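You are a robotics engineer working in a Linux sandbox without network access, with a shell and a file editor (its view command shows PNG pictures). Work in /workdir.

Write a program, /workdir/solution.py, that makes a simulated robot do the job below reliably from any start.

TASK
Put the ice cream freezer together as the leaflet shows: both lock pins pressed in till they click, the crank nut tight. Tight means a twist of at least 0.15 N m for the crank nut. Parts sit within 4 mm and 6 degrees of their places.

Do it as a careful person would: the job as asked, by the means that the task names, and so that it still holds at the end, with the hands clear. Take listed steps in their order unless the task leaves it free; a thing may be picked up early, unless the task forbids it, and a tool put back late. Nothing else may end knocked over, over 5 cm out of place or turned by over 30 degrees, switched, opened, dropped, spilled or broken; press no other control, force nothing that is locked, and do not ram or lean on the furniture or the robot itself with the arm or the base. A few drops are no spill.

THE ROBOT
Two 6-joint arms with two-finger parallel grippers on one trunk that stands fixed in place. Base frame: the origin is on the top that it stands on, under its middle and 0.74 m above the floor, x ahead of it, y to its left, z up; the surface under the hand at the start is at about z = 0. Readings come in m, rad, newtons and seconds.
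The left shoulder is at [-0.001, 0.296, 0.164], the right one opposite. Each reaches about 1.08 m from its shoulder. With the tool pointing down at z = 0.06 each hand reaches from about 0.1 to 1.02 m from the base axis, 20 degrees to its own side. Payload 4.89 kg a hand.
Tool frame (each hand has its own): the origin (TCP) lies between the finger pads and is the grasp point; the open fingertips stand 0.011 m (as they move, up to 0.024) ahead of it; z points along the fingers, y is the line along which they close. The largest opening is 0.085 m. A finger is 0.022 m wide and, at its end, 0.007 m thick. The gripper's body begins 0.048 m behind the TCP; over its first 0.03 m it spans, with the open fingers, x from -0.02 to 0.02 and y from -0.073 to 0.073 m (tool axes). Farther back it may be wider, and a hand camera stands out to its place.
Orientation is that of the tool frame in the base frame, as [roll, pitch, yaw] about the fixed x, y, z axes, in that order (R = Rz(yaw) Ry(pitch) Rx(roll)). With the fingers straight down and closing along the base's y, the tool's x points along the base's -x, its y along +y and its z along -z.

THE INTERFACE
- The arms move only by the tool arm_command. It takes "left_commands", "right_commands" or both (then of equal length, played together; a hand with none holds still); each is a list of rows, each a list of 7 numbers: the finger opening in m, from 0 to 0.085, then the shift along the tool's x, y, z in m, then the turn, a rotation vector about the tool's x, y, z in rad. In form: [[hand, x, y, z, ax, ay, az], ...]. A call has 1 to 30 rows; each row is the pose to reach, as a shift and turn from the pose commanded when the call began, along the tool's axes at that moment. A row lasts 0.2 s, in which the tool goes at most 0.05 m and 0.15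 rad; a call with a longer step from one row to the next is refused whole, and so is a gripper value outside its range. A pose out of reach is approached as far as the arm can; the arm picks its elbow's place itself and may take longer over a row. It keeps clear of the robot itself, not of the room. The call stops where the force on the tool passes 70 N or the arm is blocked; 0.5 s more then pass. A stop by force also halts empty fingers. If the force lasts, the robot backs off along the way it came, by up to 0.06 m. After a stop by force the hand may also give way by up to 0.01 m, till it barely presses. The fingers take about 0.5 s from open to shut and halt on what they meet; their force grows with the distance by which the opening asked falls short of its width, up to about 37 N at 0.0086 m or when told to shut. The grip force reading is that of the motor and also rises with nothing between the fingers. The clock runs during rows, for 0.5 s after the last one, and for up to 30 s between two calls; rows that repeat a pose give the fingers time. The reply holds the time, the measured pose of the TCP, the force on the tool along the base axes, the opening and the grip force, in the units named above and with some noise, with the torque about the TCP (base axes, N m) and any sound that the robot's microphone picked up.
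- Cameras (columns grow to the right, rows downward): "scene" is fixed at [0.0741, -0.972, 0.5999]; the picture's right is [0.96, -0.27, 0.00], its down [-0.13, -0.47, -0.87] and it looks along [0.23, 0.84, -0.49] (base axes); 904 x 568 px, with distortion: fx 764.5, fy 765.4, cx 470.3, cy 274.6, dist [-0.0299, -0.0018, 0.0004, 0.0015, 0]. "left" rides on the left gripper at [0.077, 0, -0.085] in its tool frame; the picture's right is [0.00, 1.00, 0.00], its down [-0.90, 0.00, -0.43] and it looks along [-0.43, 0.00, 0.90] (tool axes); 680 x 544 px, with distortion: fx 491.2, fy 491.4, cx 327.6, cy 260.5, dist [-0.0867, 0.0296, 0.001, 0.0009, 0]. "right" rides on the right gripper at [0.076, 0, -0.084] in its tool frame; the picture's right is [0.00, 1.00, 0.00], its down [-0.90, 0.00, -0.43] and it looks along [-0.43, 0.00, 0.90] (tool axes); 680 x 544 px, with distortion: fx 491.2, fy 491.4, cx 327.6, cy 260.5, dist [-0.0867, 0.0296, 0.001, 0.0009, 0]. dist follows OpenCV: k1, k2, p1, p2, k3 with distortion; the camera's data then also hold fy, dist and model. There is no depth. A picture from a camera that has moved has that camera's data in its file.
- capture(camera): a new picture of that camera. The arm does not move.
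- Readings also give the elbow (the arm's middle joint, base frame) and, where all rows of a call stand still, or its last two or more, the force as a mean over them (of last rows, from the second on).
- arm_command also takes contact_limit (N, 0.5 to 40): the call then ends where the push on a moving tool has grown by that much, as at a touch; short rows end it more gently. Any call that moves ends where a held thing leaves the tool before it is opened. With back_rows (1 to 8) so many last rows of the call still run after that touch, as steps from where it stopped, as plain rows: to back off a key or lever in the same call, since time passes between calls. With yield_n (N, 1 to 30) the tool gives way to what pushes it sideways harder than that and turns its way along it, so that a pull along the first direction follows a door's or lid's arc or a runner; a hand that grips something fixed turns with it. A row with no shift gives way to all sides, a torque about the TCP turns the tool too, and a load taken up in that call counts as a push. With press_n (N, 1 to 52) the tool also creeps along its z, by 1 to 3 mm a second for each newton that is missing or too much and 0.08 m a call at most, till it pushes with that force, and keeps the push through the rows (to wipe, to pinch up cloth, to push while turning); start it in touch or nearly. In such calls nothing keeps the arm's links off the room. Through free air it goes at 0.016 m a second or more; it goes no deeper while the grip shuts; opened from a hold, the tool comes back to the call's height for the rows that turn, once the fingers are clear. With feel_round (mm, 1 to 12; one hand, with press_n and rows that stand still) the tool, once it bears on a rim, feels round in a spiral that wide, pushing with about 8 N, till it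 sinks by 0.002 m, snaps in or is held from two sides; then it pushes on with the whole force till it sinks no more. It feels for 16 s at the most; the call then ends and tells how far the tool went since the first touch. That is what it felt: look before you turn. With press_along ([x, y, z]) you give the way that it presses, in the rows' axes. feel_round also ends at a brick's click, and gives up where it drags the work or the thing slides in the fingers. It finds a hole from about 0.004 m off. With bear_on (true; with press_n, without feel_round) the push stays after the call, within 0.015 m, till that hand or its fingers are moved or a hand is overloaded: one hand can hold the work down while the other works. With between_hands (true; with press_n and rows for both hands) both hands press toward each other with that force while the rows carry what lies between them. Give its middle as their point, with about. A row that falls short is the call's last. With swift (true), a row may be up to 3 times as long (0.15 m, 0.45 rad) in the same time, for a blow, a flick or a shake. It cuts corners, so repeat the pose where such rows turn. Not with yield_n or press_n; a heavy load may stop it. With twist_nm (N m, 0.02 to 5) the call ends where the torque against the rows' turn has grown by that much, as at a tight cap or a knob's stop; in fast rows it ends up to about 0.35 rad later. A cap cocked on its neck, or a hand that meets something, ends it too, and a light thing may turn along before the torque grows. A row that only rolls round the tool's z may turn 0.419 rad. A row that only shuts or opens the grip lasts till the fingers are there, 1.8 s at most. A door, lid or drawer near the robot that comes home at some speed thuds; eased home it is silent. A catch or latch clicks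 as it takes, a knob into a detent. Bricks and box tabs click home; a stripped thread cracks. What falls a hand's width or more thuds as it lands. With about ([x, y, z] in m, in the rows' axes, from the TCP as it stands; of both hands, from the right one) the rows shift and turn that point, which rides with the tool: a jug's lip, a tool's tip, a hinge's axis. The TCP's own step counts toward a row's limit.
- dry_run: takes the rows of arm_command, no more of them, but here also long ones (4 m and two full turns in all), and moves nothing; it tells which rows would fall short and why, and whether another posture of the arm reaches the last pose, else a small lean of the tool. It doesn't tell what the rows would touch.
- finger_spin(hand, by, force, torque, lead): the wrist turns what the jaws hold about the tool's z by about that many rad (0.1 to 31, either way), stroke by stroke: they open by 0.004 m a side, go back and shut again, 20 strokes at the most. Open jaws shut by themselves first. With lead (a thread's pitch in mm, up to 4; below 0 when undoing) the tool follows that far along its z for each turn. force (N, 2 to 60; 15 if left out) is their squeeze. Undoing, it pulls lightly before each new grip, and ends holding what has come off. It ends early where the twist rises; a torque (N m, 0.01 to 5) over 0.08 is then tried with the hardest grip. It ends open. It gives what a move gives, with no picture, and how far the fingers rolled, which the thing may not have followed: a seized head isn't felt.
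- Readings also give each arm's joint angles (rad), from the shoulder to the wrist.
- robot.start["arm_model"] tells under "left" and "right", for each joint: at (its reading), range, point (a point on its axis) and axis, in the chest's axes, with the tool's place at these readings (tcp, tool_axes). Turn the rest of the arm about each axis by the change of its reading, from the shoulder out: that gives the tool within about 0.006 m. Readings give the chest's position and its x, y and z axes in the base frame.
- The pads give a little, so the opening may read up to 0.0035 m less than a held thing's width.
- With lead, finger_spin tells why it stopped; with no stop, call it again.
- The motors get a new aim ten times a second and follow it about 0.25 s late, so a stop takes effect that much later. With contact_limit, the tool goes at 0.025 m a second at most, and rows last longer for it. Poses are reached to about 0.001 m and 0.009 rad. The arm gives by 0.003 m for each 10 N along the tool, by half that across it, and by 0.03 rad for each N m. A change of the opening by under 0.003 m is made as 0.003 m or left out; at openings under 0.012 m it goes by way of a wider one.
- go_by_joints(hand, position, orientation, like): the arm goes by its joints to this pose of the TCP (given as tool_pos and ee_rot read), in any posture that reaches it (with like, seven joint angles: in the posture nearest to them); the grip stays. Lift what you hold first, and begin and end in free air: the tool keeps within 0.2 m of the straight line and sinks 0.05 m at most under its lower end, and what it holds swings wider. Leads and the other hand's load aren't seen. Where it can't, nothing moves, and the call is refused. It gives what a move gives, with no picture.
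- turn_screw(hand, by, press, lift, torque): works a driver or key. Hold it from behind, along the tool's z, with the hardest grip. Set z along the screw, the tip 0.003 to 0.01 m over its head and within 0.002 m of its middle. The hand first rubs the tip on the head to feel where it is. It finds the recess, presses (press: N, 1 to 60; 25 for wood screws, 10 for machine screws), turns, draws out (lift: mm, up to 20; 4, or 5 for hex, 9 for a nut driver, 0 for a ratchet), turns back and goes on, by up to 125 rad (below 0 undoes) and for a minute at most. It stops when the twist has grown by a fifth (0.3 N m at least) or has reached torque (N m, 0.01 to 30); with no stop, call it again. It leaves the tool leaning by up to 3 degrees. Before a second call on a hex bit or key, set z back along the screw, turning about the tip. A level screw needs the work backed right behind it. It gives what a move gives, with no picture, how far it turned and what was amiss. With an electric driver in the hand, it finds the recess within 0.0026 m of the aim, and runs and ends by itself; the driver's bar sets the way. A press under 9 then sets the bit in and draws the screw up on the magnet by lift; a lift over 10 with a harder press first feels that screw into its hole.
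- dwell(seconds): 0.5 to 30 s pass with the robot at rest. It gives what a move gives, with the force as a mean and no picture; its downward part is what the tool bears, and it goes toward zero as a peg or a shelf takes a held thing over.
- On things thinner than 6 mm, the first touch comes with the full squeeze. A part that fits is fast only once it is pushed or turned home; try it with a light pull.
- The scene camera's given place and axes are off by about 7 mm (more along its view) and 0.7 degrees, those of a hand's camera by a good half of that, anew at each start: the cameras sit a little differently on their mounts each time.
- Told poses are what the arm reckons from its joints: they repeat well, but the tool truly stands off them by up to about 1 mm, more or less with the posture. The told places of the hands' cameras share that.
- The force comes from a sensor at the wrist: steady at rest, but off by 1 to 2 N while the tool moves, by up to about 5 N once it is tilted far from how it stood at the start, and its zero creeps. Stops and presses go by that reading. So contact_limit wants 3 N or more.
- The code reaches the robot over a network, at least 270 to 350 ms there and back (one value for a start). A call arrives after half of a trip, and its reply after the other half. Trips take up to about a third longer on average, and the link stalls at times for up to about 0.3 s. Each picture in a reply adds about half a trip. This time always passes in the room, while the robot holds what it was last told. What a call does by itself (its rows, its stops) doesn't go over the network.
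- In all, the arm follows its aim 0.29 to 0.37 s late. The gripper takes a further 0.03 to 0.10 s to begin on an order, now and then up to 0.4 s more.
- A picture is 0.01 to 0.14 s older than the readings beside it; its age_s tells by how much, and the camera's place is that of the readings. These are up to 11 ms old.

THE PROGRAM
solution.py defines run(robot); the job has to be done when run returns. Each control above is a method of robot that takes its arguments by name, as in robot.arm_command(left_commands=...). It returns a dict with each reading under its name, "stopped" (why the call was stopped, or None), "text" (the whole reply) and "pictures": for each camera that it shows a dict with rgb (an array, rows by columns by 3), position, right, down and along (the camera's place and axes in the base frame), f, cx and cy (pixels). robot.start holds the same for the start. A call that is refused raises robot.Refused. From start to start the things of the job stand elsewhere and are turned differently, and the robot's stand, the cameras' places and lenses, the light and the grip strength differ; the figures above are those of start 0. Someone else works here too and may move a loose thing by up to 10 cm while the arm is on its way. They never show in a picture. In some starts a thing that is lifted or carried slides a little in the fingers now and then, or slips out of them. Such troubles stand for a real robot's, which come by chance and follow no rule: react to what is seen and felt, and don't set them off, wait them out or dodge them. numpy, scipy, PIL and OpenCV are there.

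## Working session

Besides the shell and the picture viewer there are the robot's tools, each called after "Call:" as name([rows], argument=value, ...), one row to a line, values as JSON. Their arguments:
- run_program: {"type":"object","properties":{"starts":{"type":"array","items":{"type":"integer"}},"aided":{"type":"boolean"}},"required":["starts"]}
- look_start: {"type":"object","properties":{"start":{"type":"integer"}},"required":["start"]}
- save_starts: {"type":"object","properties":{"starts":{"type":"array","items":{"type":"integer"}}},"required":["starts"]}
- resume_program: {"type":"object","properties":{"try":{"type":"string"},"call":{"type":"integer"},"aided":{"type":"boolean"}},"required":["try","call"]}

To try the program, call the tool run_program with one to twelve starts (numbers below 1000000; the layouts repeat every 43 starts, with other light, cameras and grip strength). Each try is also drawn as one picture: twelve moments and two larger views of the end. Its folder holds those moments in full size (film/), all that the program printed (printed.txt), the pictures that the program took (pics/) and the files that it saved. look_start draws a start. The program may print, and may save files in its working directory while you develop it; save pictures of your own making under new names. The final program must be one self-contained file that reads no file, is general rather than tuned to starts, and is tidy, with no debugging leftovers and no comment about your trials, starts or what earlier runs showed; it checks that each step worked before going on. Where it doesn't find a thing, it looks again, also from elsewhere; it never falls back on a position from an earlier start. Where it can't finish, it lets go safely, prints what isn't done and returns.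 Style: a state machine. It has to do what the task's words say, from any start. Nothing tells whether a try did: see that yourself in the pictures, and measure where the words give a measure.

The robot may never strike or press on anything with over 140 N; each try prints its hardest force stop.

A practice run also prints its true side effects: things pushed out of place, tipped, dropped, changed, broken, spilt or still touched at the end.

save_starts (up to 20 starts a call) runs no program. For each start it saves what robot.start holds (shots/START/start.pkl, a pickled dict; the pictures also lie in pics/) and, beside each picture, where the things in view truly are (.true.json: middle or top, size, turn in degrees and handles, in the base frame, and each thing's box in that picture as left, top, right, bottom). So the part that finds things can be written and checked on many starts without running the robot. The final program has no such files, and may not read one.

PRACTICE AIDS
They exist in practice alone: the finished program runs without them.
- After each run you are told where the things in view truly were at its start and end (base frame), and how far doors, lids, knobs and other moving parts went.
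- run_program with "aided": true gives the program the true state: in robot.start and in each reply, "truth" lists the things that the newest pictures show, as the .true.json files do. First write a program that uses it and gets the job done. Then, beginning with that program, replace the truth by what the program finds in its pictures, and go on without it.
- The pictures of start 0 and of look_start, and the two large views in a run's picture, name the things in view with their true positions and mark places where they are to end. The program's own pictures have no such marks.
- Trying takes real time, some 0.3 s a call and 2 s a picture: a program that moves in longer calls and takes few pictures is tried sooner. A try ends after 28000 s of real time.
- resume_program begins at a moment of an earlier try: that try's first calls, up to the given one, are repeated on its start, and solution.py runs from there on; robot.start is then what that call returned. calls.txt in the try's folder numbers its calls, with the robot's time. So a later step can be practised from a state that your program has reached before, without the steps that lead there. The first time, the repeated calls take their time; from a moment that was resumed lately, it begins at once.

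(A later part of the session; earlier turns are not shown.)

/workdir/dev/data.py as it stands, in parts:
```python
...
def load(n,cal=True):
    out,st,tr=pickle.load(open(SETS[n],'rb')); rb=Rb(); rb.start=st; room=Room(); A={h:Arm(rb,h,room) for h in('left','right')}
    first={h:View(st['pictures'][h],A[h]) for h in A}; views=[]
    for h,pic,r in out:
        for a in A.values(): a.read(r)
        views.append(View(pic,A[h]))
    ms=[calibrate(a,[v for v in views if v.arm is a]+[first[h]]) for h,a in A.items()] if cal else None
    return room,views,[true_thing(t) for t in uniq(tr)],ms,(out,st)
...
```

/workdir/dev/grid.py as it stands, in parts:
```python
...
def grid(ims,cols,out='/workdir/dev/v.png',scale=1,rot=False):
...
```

```bash
cd /workdir && for r in 016_start68 018_start68 019_start68 020_start68 021_start68; do echo "== $r"; tail -n +32 runs/$r/solution.py | grep -v "^$" | tail -32 | cut -c1-220; echo "--"; tail -14 runs/$r/printed.txt | cut -c1-200; done
```

```text
== 016_start68
    for n in names: print('   truth',n,[(t['centre'],t['yaw'],t['tilt'],t['foot_top_z']) for t in T.get(n,[])])
    return T
def pick(A,c,ztip,w0,R,high=0.42):
    p=np.array([c[0],c[1],ztip+0.024])
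    A.move([p[0],p[1],high],R,w=w0); A.move(p+[0,0,0.03]); A.move(p,v=0.01,hold=1)
    r=A.move(w=0,hold=5); show('grip',r,A.n)
    A.move(p+[0,0,0.02],v=0.01); A.move([p[0],p[1],high])
def put(A,c,z0,z1,R,w,high=0.42,lim=5):
    A.move([c[0],c[1],high],R); r=A.move([c[0],c[1],z0],hold=2); show('above',r,A.n)
    r=A.move([c[0],c[1],z1],v=0.003,contact_limit=lim); show('down',r,A.n)
    r=A.r.dwell(seconds=0.5); show('dwell',r,A.n)
    A.move(w=w,hold=4); A.move(A.p+[0,0,0.03],v=0.01); A.move([c[0],c[1],high])
ALL=['dasher','bearing bush','freezer crank','crank nut']
def run(robot):
    R=Arm(robot,'right'); A=R
    tub=np.array([0.3667,0.086,0]); ty=np.radians(-88); ax=np.array([np.cos(ty),np.sin(ty),0]); h=tub
    A.move(h+[0,0,0.27],down(),w=0.015,hold=2)
    r=A.move(h+[0,0,0.22],v=0.002,contact_limit=4); show('touch',r,'right'); p0=A.p.copy()
    for k in range(10):
        r=A.move(p0-[0,0,0.002*(k+1)],hold=1); show('push',r,'right')
    A.move(h+[0,0,0.4],v=0.02); look(robot,A,ALL)
    cy=np.radians(165); hub=np.array([0.28,-0.116,0])-0.0373*np.array([np.cos(cy),np.sin(cy),0])
    pick(R,hub,0.001,0.045,down(cy))
    put(R,tub,0.265,0.22,down(ty-np.radians(50)+2*np.pi),0.04); look(robot,R,ALL)
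    pick(R,[0.152,-0.054],0.004,0.045,down(np.radians(-142+135+90)))
    A.move(h+[0,0,0.4],down()); A.move(h+[0,0,0.27],hold=2)
    r=A.move(h+[0,0,0.24],v=0.002,contact_limit=4); show('touch',r,'right'); look(robot,R,ALL)
    for k in range(6):
        r=robot.finger_spin(hand='right',by=20,force=15,torque=0.3,lead=1.25); show('spin',r,'right'); look(robot,R,ALL)
        print(r['text'][r['text'].index('chest axes'):])
        if 'twist' in r['text']: break
    A.last=r; A.sync(); A.w=r['right_width']; A.move(A.p+[0,0,0.1],v=0.02); look(robot,R,ALL)
--
fingers rolled: 15.708
strokes: 6
spin | pos [0.3665 0.0871 0.2538] F [1.0, 0.3, -0.5] T [-0.02, 0.16, 0.0] w 0.0444 stop  {'time_s': 774.8, 'fingers rolled': 15.708, 'strokes': 6}
   truth dasher [([0.367, 0.088, 0.124], 167.0, 0, [0.02, 0.228])]
   truth bearing bush [([0.367, 0.087, 0.192], -12.0, 0, [0.18, 0.203])]
   truth freezer crank [([0.344, 0.117, 0.231], 127.0, 0, [0.205, 0.257])]
   truth crank nut [([0.367, 0.088, 0.231], 39.0, 0, [0.219, 0.243])]
chest axes: [[1.0, 0.0, 0.0], [0.0, 1.0, 0.0], [0.0, 0.0, 1.0]]
fingers rolled: 15.708
strokes: 6
   truth dasher [([0.367, 0.088, 0.124], 167.0, 0, [0.02, 0.228])]
   truth bearing bush [([0.367, 0.087, 0.192], -12.0, 0, [0.18, 0.203])]
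   truth freezer crank [([0.344, 0.117, 0.231], 127.0, 0, [0.205, 0.257])]
   truth crank nut [([0.367, 0.088, 0.231], 39.0, 0, [0.219, 0.243])]
== 018_start68
    p=np.array([c[0],c[1],ztip+0.024])
    A.move([p[0],p[1],high],R,w=w0); A.move(p+[0,0,0.03]); A.move(p,v=0.01,hold=1)
    r=A.move(w=0,hold=5); show('grip',r,A.n)
    A.move(p+[0,0,0.02],v=0.01); A.move([p[0],p[1],high])
def put(A,c,z0,z1,R,w,high=0.42,lim=5):
    A.move([c[0],c[1],high],R); r=A.move([c[0],c[1],z0],hold=2); show('above',r,A.n)
    r=A.move([c[0],c[1],z1],v=0.003,contact_limit=lim); show('down',r,A.n)
    r=A.r.dwell(seconds=0.5); show('dwell',r,A.n)
    A.move(w=w,hold=4); A.move(A.p+[0,0,0.03],v=0.01); A.move([c[0],c[1],high])
ALL=['dasher','cream can','freezer crank','crank nut','freezer tub']
def look(robot,A,names):
    T=things(robot.capture(camera=A.n))
    print('    ',' '.join(f"{n.split()[-1]}:{t['yaw']:.0f}/t{t['tilt']}/z{t['foot_top_z'][0]*1000:.0f}" for n in names for t in T.get(n,[])))
def run(robot):
    R=Arm(robot,'right'); A=R
    def rows(rs,**k):
        r=robot.arm_command(right_commands=[[float(x) for x in q] for q in rs],**k); A.last=r; A.sync(); return r
    look(robot,A,ALL)
    for k in range(9):
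        fwd,back=A.last["right joints allow a turn about the tool's z of"]; print(fwd,back)
        n=int((fwd-0.1)/0.3)
        r=rows([[0,0,0,0,0,0,0]]*4,press_n=12); show('press',r,'right')
        r=rows([[0,0,0,0,0,0,0.3*(i+1)] for i in range(n)],press_n=12,twist_nm=0.3); show('turn',r,'right'); print(r['stopped'],n*0.3); look(robot,A,ALL)
        if r['stopped']: break
        r=rows([[0.04,0,0,0,0,0,0]]*2)
        fwd,back=r["right joints allow a turn about the tool's z of"]; a=int((-back-0.1)/(np.pi/4))*np.pi/4; n=int(a/0.4)+1
        r=rows([[0.04,0,0,-0.003,0,0,0]]+[[0.04,0,0,-0.003,0,0,-a*(i+1)/n] for i in range(n)]+[[0,0,0,-0.003,0,0,-a]]*2); show('back',r,'right')
    r=robot.dwell(seconds=0.5); show('dwell',r,'right')
    for f in (12,20,30):
        r=rows([[0,0,0,0,0,0,0]]*6,press_n=f); show('press',r,'right')
        for k in range(3):
            r=rows([[0,0,0,0,0,0,0.04*(i+1)] for i in range(5)]+[[0,0,0,0,0,0,0.2]]*2,press_n=f); show('turn',r,'right'); look(robot,A,ALL)
--
press | pos [0.367  0.0863 0.2289] F [-0.9, -1.4, 20.0] T [-0.22, 0.19, 0.02] w 0.0292 stop  {'time_s': 534.4}
turn | pos [0.367  0.0864 0.2288] F [-0.6, -1.9, 20.4] T [-0.16, 0.26, 0.05] w 0.0292 stop  {'time_s': 536.9}
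     can:143/t0/z16 crank:141/t2/z203 nut:-79/t0/z219 tub:-88/t0/z0
turn | pos [0.3666 0.0866 0.2287] F [0.2, -2.9, 20.5] T [-0.09, 0.19, 0.03] w 0.0292 stop  {'time_s': 539.8}
     can:143/t0/z16 crank:130/t1/z203 nut:-90/t0/z219 tub:-88/t0/z0
turn | pos [0.3668 0.0863 0.2287] F [0.0, -0.3, 19.9] T [0.07, 0.19, 0.02] w 0.0292 stop  {'time_s': 542.6}
     can:143/t0/z16 crank:119/t1/z203 nut:-102/t0/z219 tub:-88/t0/z0
press | pos [0.367  0.0864 0.2278] F [-0.5, -1.4, 28.2] T [-0.01, 0.03, -0.03] w 0.0299 stop  {'time_s': 545.2}
turn | pos [0.3669 0.0867 0.2265] F [-1.5, -1.4, 30.7] T [-0.06, 0.17, 0.0] w 0.0296 stop  {'time_s': 547.6}
     can:143/t0/z16 crank:105/t1/z203 nut:-111/t0/z219 tub:-88/t0/z0
turn | pos [0.3669 0.0866 0.2263] F [-0.7, -3.7, 29.4] T [-0.13, 0.17, 0.06] w 0.0296 stop  {'time_s': 550.4}
     can:143/t0/z16 crank:94/t1/z203 nut:-122/t0/z219 tub:-88/t0/z0
turn | pos [0.3667 0.0868 0.2262] F [-1.7, -0.4, 28.4] T [-0.03, 0.19, 0.06] w 0.0296 stop  {'time_s': 553.3}
     can:143/t0/z16 crank:82/t1/z203 nut:-134/t0/z219 tub:-88/t0/z0
== 019_start68
def look(robot,A,names):
    T=things(robot.capture(camera=A.n))
    for n in names: print('   truth',n,[(t['centre'],t['yaw'],t['tilt'],t['foot_top_z']) for t in T.get(n,[])])
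    return T
def pick(A,c,ztip,w0,R,high=0.42):
    p=np.array([c[0],c[1],ztip+0.024])
    A.move([p[0],p[1],high],R,w=w0); A.move(p+[0,0,0.03]); A.move(p,v=0.01,hold=1)
    r=A.move(w=0,hold=5); show('grip',r,A.n)
    A.move(p+[0,0,0.02],v=0.01); A.move([p[0],p[1],high])
def put(A,c,z0,z1,R,w,high=0.42,lim=5):
    A.move([c[0],c[1],high],R); r=A.move([c[0],c[1],z0],hold=2); show('above',r,A.n)
    r=A.move([c[0],c[1],z1],v=0.003,contact_limit=lim); show('down',r,A.n)
    r=A.r.dwell(seconds=0.5); show('dwell',r,A.n)
    A.move(w=w,hold=4); A.move(A.p+[0,0,0.03],v=0.01); A.move([c[0],c[1],high])
ALL=['dasher','cream can','freezer crank','crank nut','freezer tub']
def look(robot,A,names,cam=None):
    T=things(robot.capture(camera=cam or A.n))
    print('    ',' '.join(f"{n.split()[-1]}:{t['yaw']:.0f}/t{t['tilt']}/z{t['foot_top_z'][0]*1000:.0f}" for n in names for t in T.get(n,[]))); return T
def run(robot):
    R=Arm(robot,'right'); A=R; L=Arm(robot,'left'); L.w=0.05; h=np.array([0.3668,0.0868,0])
    def rows(rs,**k):
        r=robot.arm_command(right_commands=[[float(x) for x in q] for q in rs],**k); A.last=r; A.sync(); return r
    print(robot.start['right_ee_rot'],robot.start['right_joint angles'])
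    A.move(h+[0,0,0.33],down(np.radians(84)),w=0.04); A.move(h+[0,0,0.249],v=0.01); A.move(w=0,hold=4); A.move(R=down(np.radians(84-37)),hold=2)
    T=look(robot,A,ALL); cy=np.radians(T['freezer crank'][0]['yaw']); u=np.array([np.cos(cy),np.sin(cy),0])
    V=down(cy+np.pi,-np.radians(52)); k=h+u*0.075+[0,0,0.24]; p=k-V[:,2]*0.012
    L.move([0.4,0.4,0.42],down(-0.5),w=0.03); r=L.move(p+u*0.1+[0,0,0.05],V); r=L.move(p,v=0.005,contact_limit=4); show('fork',r,'left'); print(p)
    look(robot,L,ALL)
    for k in range(14):
        r=rows([[0,0,0,0,0,0,0.02*(i+1)] for i in range(5)]+[[0,0,0,0,0,0,0.1]]*2); show('turn',r,'right'); print('    L',r['left_ft_force']); look(robot,L,ALL)
        if abs(r['right_torque'][2])>0.5: break
    r=rows([[0.04,0,0,0,0,0,0]]*3); show('open',r,'right'); look(robot,L,ALL)
--
turn | pos [0.3887 0.0632 0.2689] F [0.0, 0.7, -0.4] T [-0.1, 0.02, 0.0] w 0.0 stop  {'time_s': 818.0}
    L [0.0, 1.6, 0.3]
     can:142/t0/z16 crank:127/t0/z205 nut:39/t0/z219 tub:-88/t0/z0
turn | pos [0.3909 0.061  0.2688] F [0.2, 0.3, -0.3] T [-0.04, 0.06, 0.0] w 0.0 stop  {'time_s': 820.1}
    L [0.1, 1.8, 0.1]
     can:142/t0/z16 crank:127/t0/z205 nut:39/t0/z219 tub:-88/t0/z0
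turn | pos [0.392  0.0582 0.2685] F [0.0, 0.5, -0.4] T [-0.06, 0.03, -0.01] w 0.0 stop  {'time_s': 822.1}
    L [-0.3, 1.6, 0.3]
     can:142/t0/z16 crank:127/t0/z205 nut:39/t0/z219 tub:-88/t0/z0
turn | pos [0.3935 0.0563 0.2688] F [-0.1, 0.5, -0.4] T [-0.08, 0.02, -0.03] w 0.0 stop  {'time_s': 824.2}
    L [0.0, 1.6, 0.3]
     can:142/t0/z16 crank:127/t0/z205 nut:39/t0/z219 tub:-88/t0/z0
open | pos [0.3945 0.0558 0.2694] F [0.5, 0.6, -0.7] T [-0.08, 0.1, 0.02] w 0.0399 stop  {'time_s': 826.4}
     can:142/t0/z16 crank:127/t0/z205 nut:39/t0/z219 tub:-88/t0/z0
== 020_start68
def look(robot,A,names):
    T=things(robot.capture(camera=A.n))
    for n in names: print('   truth',n,[(t['centre'],t['yaw'],t['tilt'],t['foot_top_z']) for t in T.get(n,[])])
    return T
def pick(A,c,ztip,w0,R,high=0.42):
    p=np.array([c[0],c[1],ztip+0.024])
    A.move([p[0],p[1],high],R,w=w0); A.move(p+[0,0,0.03]); A.move(p,v=0.01,hold=1)
    r=A.move(w=0,hold=5); show('grip',r,A.n)
    A.move(p+[0,0,0.02],v=0.01); A.move([p[0],p[1],high])
def put(A,c,z0,z1,R,w,high=0.42,lim=5):
    A.move([c[0],c[1],high],R); r=A.move([c[0],c[1],z0],hold=2); show('above',r,A.n)
    r=A.move([c[0],c[1],z1],v=0.003,contact_limit=lim); show('down',r,A.n)
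    r=A.r.dwell(seconds=0.5); show('dwell',r,A.n)
    A.move(w=w,hold=4); A.move(A.p+[0,0,0.03],v=0.01); A.move([c[0],c[1],high])
ALL=['dasher','cream can','freezer crank','crank nut','freezer tub']
def look(robot,A,names,cam=None):
    T=things(robot.capture(camera=cam or A.n))
    print('    ',' '.join(f"{n.split()[-1]}:{t['yaw']:.0f}/t{t['tilt']}/z{t['foot_top_z'][0]*1000:.0f}" for n in names for t in T.get(n,[]))); return T
def run(robot):
    R=Arm(robot,'right'); A=R; L=Arm(robot,'left'); L.w=0.05; h=np.array([0.3668,0.0868,0])
    def rows(rs,**k):
        r=robot.arm_command(right_commands=[[float(x) for x in q] for q in rs],**k); A.last=r; A.sync(); return r
    print(robot.start['right_ee_rot'],robot.start['right_joint angles'])
    A.move(h+[0,0,0.33],down(np.radians(39)),w=0.04); A.move(h+[0,0,0.249],v=0.01); A.move(w=0,hold=4); A.move(R=down(np.radians(39-37)),hold=2)
    T=look(robot,A,ALL); cy=np.radians(T['freezer crank'][0]['yaw']); u=np.array([np.cos(cy),np.sin(cy),0])
    V=down(cy+np.pi,-np.radians(52)); k=h+u*0.075+[0,0,0.24]; p=k-V[:,2]*0.012
    L.move([0.4,0.4,0.42],down(-0.5),w=0.03); r=L.move(p+u*0.1+[0,0,0.05],V); r=L.move(p,v=0.005,contact_limit=4); show('fork',r,'left'); print(p)
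    look(robot,L,ALL)
    for k in range(14):
        r=rows([[0,0,0,0,0,0,0.02*(i+1)] for i in range(5)]+[[0,0,0,0,0,0,0.1]]*2); show('turn',r,'right'); print('    L',r['left_ft_force']); look(robot,L,ALL)
        if abs(r['right_torque'][2])>0.5: break
    r=rows([[0.04,0,0,0,0,0,0]]*3); show('open',r,'right'); look(robot,L,ALL)
--
turn | pos [0.3658 0.087  0.2491] F [-3.2, 1.8, -0.2] T [-0.12, 0.05, 0.27] w 0.0296 stop  {'time_s': 832.4}
    L [6.1, 1.8, 0.8]
     can:142/t0/z16 crank:88/t0/z205 nut:-60/t0/z219 tub:-88/t0/z0
turn | pos [0.3658 0.0871 0.2491] F [-3.3, 1.7, -0.7] T [-0.09, 0.04, 0.31] w 0.0296 stop  {'time_s': 835.2}
    L [6.2, 1.9, 0.6]
     can:142/t0/z16 crank:88/t0/z205 nut:-66/t0/z219 tub:-88/t0/z0
turn | pos [0.3658 0.0871 0.2491] F [-3.5, 1.5, -0.4] T [-0.05, 0.01, 0.3] w 0.0296 stop  {'time_s': 838.0}
    L [6.3, 1.8, 0.8]
     can:142/t0/z16 crank:88/t0/z205 nut:-71/t0/z219 tub:-88/t0/z0
turn | pos [0.3657 0.0872 0.2491] F [-3.8, 1.6, -0.4] T [-0.07, -0.03, 0.33] w 0.0296 stop  {'time_s': 840.9}
    L [6.7, 2.0, 0.8]
     can:142/t0/z16 crank:87/t0/z205 nut:-77/t0/z219 tub:-88/t0/z0
open | pos [0.3669 0.0866 0.2492] F [0.1, 0.7, -0.6] T [-0.1, 0.01, 0.0] w 0.0399 stop  {'time_s': 843.1}
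     can:142/t0/z16 crank:88/t0/z205 nut:-76/t0/z219 tub:-88/t0/z0
== 021_start68
    for t in r['truth']: T.setdefault(t['name'],[]).append(t)
    return T
def look(robot,A,names):
    T=things(robot.capture(camera=A.n))
    for n in names: print('   truth',n,[(t['centre'],t['yaw'],t['tilt'],t['foot_top_z']) for t in T.get(n,[])])
    return T
def pick(A,c,ztip,w0,R,high=0.42):
    p=np.array([c[0],c[1],ztip+0.024])
    A.move([p[0],p[1],high],R,w=w0); A.move(p+[0,0,0.03]); A.move(p,v=0.01,hold=1)
    r=A.move(w=0,hold=5); show('grip',r,A.n)
    A.move(p+[0,0,0.02],v=0.01); A.move([p[0],p[1],high])
def put(A,c,z0,z1,R,w,high=0.42,lim=5):
    A.move([c[0],c[1],high],R); r=A.move([c[0],c[1],z0],hold=2); show('above',r,A.n)
    r=A.move([c[0],c[1],z1],v=0.003,contact_limit=lim); show('down',r,A.n)
    r=A.r.dwell(seconds=0.5); show('dwell',r,A.n)
    A.move(w=w,hold=4); A.move(A.p+[0,0,0.03],v=0.01); A.move([c[0],c[1],high])
ALL=['freezer crank','crank nut','freezer tub']
def look(robot,A,names,cam=None):
    T=things(robot.capture(camera=cam or A.n))
    print('    ',' '.join(f"{n.split()[-1]}:{t['yaw']:.0f}/t{t['tilt']}/z{t['foot_top_z'][0]*1000:.0f}" for n in names for t in T.get(n,[]))); return T
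def run(robot):
    R=Arm(robot,'right'); A=R; L=Arm(robot,'left')
    def rows(rs,**k):
        r=robot.arm_command(right_commands=[[float(x) for x in q] for q in rs],**k); A.last=r; A.sync(); return r
    rows([[0.04,0,0,0,0,0,-0.39*(i+1)] for i in range(8)]+[[0,0,0,0,0,0,-np.pi]]*3)
    for k in range(5):
        r=rows([[0,0,0,0,0,0,-0.02*(i+1)] for i in range(4)]+[[0,0,0,0,0,0,-0.08]]*2); print('undo',r['right_torque'][2],r.get('heard'))
    look(robot,L,ALL)
    for k in range(14):
        r=rows([[0,0,0,0,0,0,0.05*(i+1)] for i in range(5)]+[[0,0,0,0,0,0,0.25]]*2); print('turn',r['right_torque'][2],r.get('heard'),r['left_ft_force'])
        if abs(r['right_torque'][2])>1.0: break
    look(robot,L,ALL)
--
turn 0.31 None [5.8, 1.8, 0.4]
turn 0.38 None [6.6, 1.8, 0.1]
turn 0.45 None [7.5, 1.6, 0.1]
turn 0.48 None [8.4, 1.0, 0.0]
turn 0.52 None [8.4, 1.0, 0.0]
turn 0.57 None [9.2, 0.9, 0.1]
turn 0.43 None [7.9, 1.3, 0.9]
turn 0.49 None [8.4, 1.7, 0.5]
turn 0.39 None [7.6, 2.3, 0.9]
turn 0.6 None [10.0, 1.8, 0.1]
turn 0.37 None [7.1, 3.0, 0.6]
turn 0.56 None [9.5, 2.8, -0.9]
turn 0.49 None [8.8, 3.4, -0.8]
     crank:86/t1/z204 nut:-153/t1/z219 tub:-88/t0/z0
```

```bash
cd /workdir && grep -v "^chest\|^fingers\|^strokes" runs/016_start68/printed.txt | tail -52 | grep -v "bush" | cut -c1-130; echo; head -30 runs/018_start68/printed.txt | grep "can:\|^None\|^the" | cut -c1-150; python - <<'EOF'
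import pickle
s=pickle.load(open('/workdir/shots/0/start.pkl','rb')); print(s['arm_model']['left']['range'],s['arm_model']['right']['range'])
EOF
```

```text
   truth freezer crank [([0.28, -0.116, 0.026], 165.0, 0, [0.0, 0.052])]
   truth crank nut [([0.152, -0.054, 0.012], -142.0, 0, [0.0, 0.024])]
grip | pos [ 0.3165 -0.1261  0.0249] F [0.3, -0.5, -0.5] T [0.05, 0.04, -0.01] w 0.0248 stop  {'time_s': 353.4}
above | pos [0.366  0.0872 0.2651] F [0.5, 0.1, -1.0] T [0.0, 0.05, 0.0] w 0.0248 stop  {'time_s': 362.8}
STOP stopped in row 15 (right hand): the force on the tool changed by as much as was asked; the
down | pos [0.3668 0.0873 0.2299] F [0.5, 0.4, 0.5] T [-0.07, 0.01, 0.0] w 0.0248 stop stopped in row 15 (right hand): the force o
dwell | pos [0.3667 0.0873 0.2299] F [0.5, 0.2, -0.2] T [-0.02, 0.01, -0.01] w 0.0248 stop  {'time_s': 368.1}
   truth dasher [([0.367, 0.086, 0.124], -98.0, 0, [0.02, 0.228])]
   truth freezer crank [([0.338, 0.062, 0.229], -139.0, 4, [0.199, 0.258])]
   truth crank nut [([0.152, -0.054, 0.012], -142.0, 0, [0.0, 0.024])]
grip | pos [ 0.1519 -0.0539  0.028 ] F [0.8, 0.4, 0.2] T [-0.05, 0.13, 0.01] w 0.0296 stop  {'time_s': 386.6}
STOP stopped in row 11 (right hand): the force on the tool changed by as much as was asked; the
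touch | pos [0.3669 0.0867 0.2543] F [0.9, 0.0, 0.8] T [-0.02, 0.14, 0.03] w 0.0296 stop stopped in row 11 (right hand): the force
   truth dasher [([0.367, 0.086, 0.124], -98.0, 0, [0.02, 0.228])]
   truth freezer crank [([0.338, 0.062, 0.229], -139.0, 4, [0.199, 0.258])]
   truth crank nut [([0.367, 0.087, 0.238], 136.0, 0, [0.226, 0.25])]
spin | pos [0.3664 0.0877 0.2536] F [0.4, 0.6, -0.1] T [-0.07, 0.07, -0.01] w 0.044 stop  {'time_s': 464.5, 'fingers rolled': 17.6
   truth dasher [([0.367, 0.088, 0.124], 63.0, 0, [0.02, 0.228])]
   truth freezer crank [([0.401, 0.105, 0.229], 27.0, 4, [0.199, 0.258])]
   truth crank nut [([0.367, 0.088, 0.237], -154.0, 0, [0.225, 0.249])]
spin | pos [0.3663 0.0878 0.2535] F [0.7, 0.5, -0.7] T [-0.07, 0.11, -0.01] w 0.044 stop  {'time_s': 526.4, 'fingers rolled': 15.7
   truth dasher [([0.366, 0.087, 0.124], 40.0, 0, [0.02, 0.228])]
   truth freezer crank [([0.404, 0.091, 0.229], 5.0, 4, [0.199, 0.258])]
   truth crank nut [([0.366, 0.087, 0.235], 25.0, 0, [0.223, 0.247])]
spin | pos [0.366  0.0856 0.2524] F [0.4, 0.8, -0.2] T [-0.09, 0.08, 0.0] w 0.044 stop  {'time_s': 587.9, 'fingers rolled': 15.533
   truth dasher [([0.365, 0.088, 0.124], -31.0, 1, [0.02, 0.229])]
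   truth freezer crank [([0.382, 0.052, 0.228], -66.0, 5, [0.198, 0.258])]
   truth crank nut [([0.366, 0.086, 0.232], -145.0, 1, [0.22, 0.245])]
spin | pos [0.366  0.087  0.2517] F [0.7, 0.8, -0.3] T [-0.09, 0.12, 0.0] w 0.044 stop  {'time_s': 649.2, 'fingers rolled': 15.708
   truth dasher [([0.366, 0.086, 0.124], 161.0, 0, [0.02, 0.228])]
   truth freezer crank [([0.347, 0.117, 0.231], 122.0, 0, [0.205, 0.257])]
   truth crank nut [([0.366, 0.086, 0.231], 36.0, 0, [0.219, 0.243])]
spin | pos [0.3662 0.0881 0.2521] F [0.1, 0.4, -0.4] T [-0.07, 0.01, 0.0] w 0.044 stop  {'time_s': 711.7, 'fingers rolled': 15.708
   truth dasher [([0.366, 0.087, 0.124], -15.0, 0, [0.02, 0.228])]
   truth freezer crank [([0.388, 0.058, 0.231], -54.0, 0, [0.205, 0.257])]
   truth crank nut [([0.366, 0.087, 0.231], -142.0, 0, [0.219, 0.243])]
spin | pos [0.3665 0.0871 0.2538] F [1.0, 0.3, -0.5] T [-0.02, 0.16, 0.0] w 0.0444 stop  {'time_s': 774.8, 'fingers rolled': 15.70
   truth dasher [([0.367, 0.088, 0.124], 167.0, 0, [0.02, 0.228])]
   truth freezer crank [([0.344, 0.117, 0.231], 127.0, 0, [0.205, 0.257])]
   truth crank nut [([0.367, 0.088, 0.231], 39.0, 0, [0.219, 0.243])]
   truth dasher [([0.367, 0.088, 0.124], 167.0, 0, [0.02, 0.228])]
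   truth freezer crank [([0.344, 0.117, 0.231], 127.0, 0, [0.205, 0.257])]
   truth crank nut [([0.367, 0.088, 0.231], 39.0, 0, [0.219, 0.243])]

     can:144/t0/z16 crank:-139/t4/z199 nut:136/t0/z226 tub:-88/t0/z0
None 2.1
     can:144/t0/z16 crank:-140/t4/z199 nut:15/t0/z226 tub:-88/t0/z0
None 5.3999999999999995
     can:144/t0/z16 crank:-140/t4/z199 nut:66/t0/z225 tub:-88/t0/z0
None 5.3999999999999995
     can:144/t0/z16 crank:-140/t4/z199 nut:117/t0/z224 tub:-88/t0/z0
None 5.3999999999999995
     can:144/t0/z16 crank:-140/t4/z199 nut:167/t0/z223 tub:-88/t0/z0
None 4.8
     can:144/t0/z16 crank:-141/t4/z199 nut:-108/t0/z222 tub:-88/t0/z0
[[-2.96706, 2.96706], [-1.65806, 1.95477], [0.0, 0.0], [0.03491, 2.86234], [-1.15192, 4.76475], [-2.96706, 2.96706], [-3.05433, 3.05433]] [[-2.96706, 2.96706], [-1.65806, 1.95477], [0.0, 0.0], [0.03491, 2.86234], [-1.15192, 4.76475], [-2.96706, 2.96706], [-3.05433, 3.05433]]
```

```bash
cd /workdir && ls runs/016_start68/pics | head -30 | tr '\n' ' '; cat dev/grid.py | head -30
```

```text
196_right.json 196_right.png 212_right.json 212_right.png 223_right.json 223_right.png 226_right.json 226_right.png 229_right.json 229_right.png 232_right.json 232_right.png 235_right.json 235_right.png 238_right.json 238_right.png 241_right.json 241_right.png 243_right.json 243_right.png import sys,cv2,numpy as np
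def grid(ims,cols,out='/workdir/dev/v.png',scale=1,rot=False):
    ims=[cv2.rotate(i,cv2.ROTATE_180) if rot else i for i in ims]
    h=max(i.shape[0] for i in ims); w=max(i.shape[1] for i in ims)
    ims=[cv2.copyMakeBorder(i,0,h-i.shape[0],0,w-i.shape[1],0) for i in ims]
    while len(ims)%cols: ims.append(ims[0]*0)
    im=np.vstack([np.hstack(ims[i:i+cols]) for i in range(0,len(ims),cols)])
    if scale!=1: im=cv2.resize(im,None,fx=scale,fy=scale,interpolation=cv2.INTER_CUBIC if scale>1 else cv2.INTER_AREA)
    cv2.imwrite(out,im)
```

```bash
cd /workdir && python -c "
import sys; sys.path.insert(0,'dev'); from grid import *
grid([cv2.imread('runs/016_start68/pics/%s_right.png'%n) for n in ('196','212')],2)"
```

```text
(no output)
```

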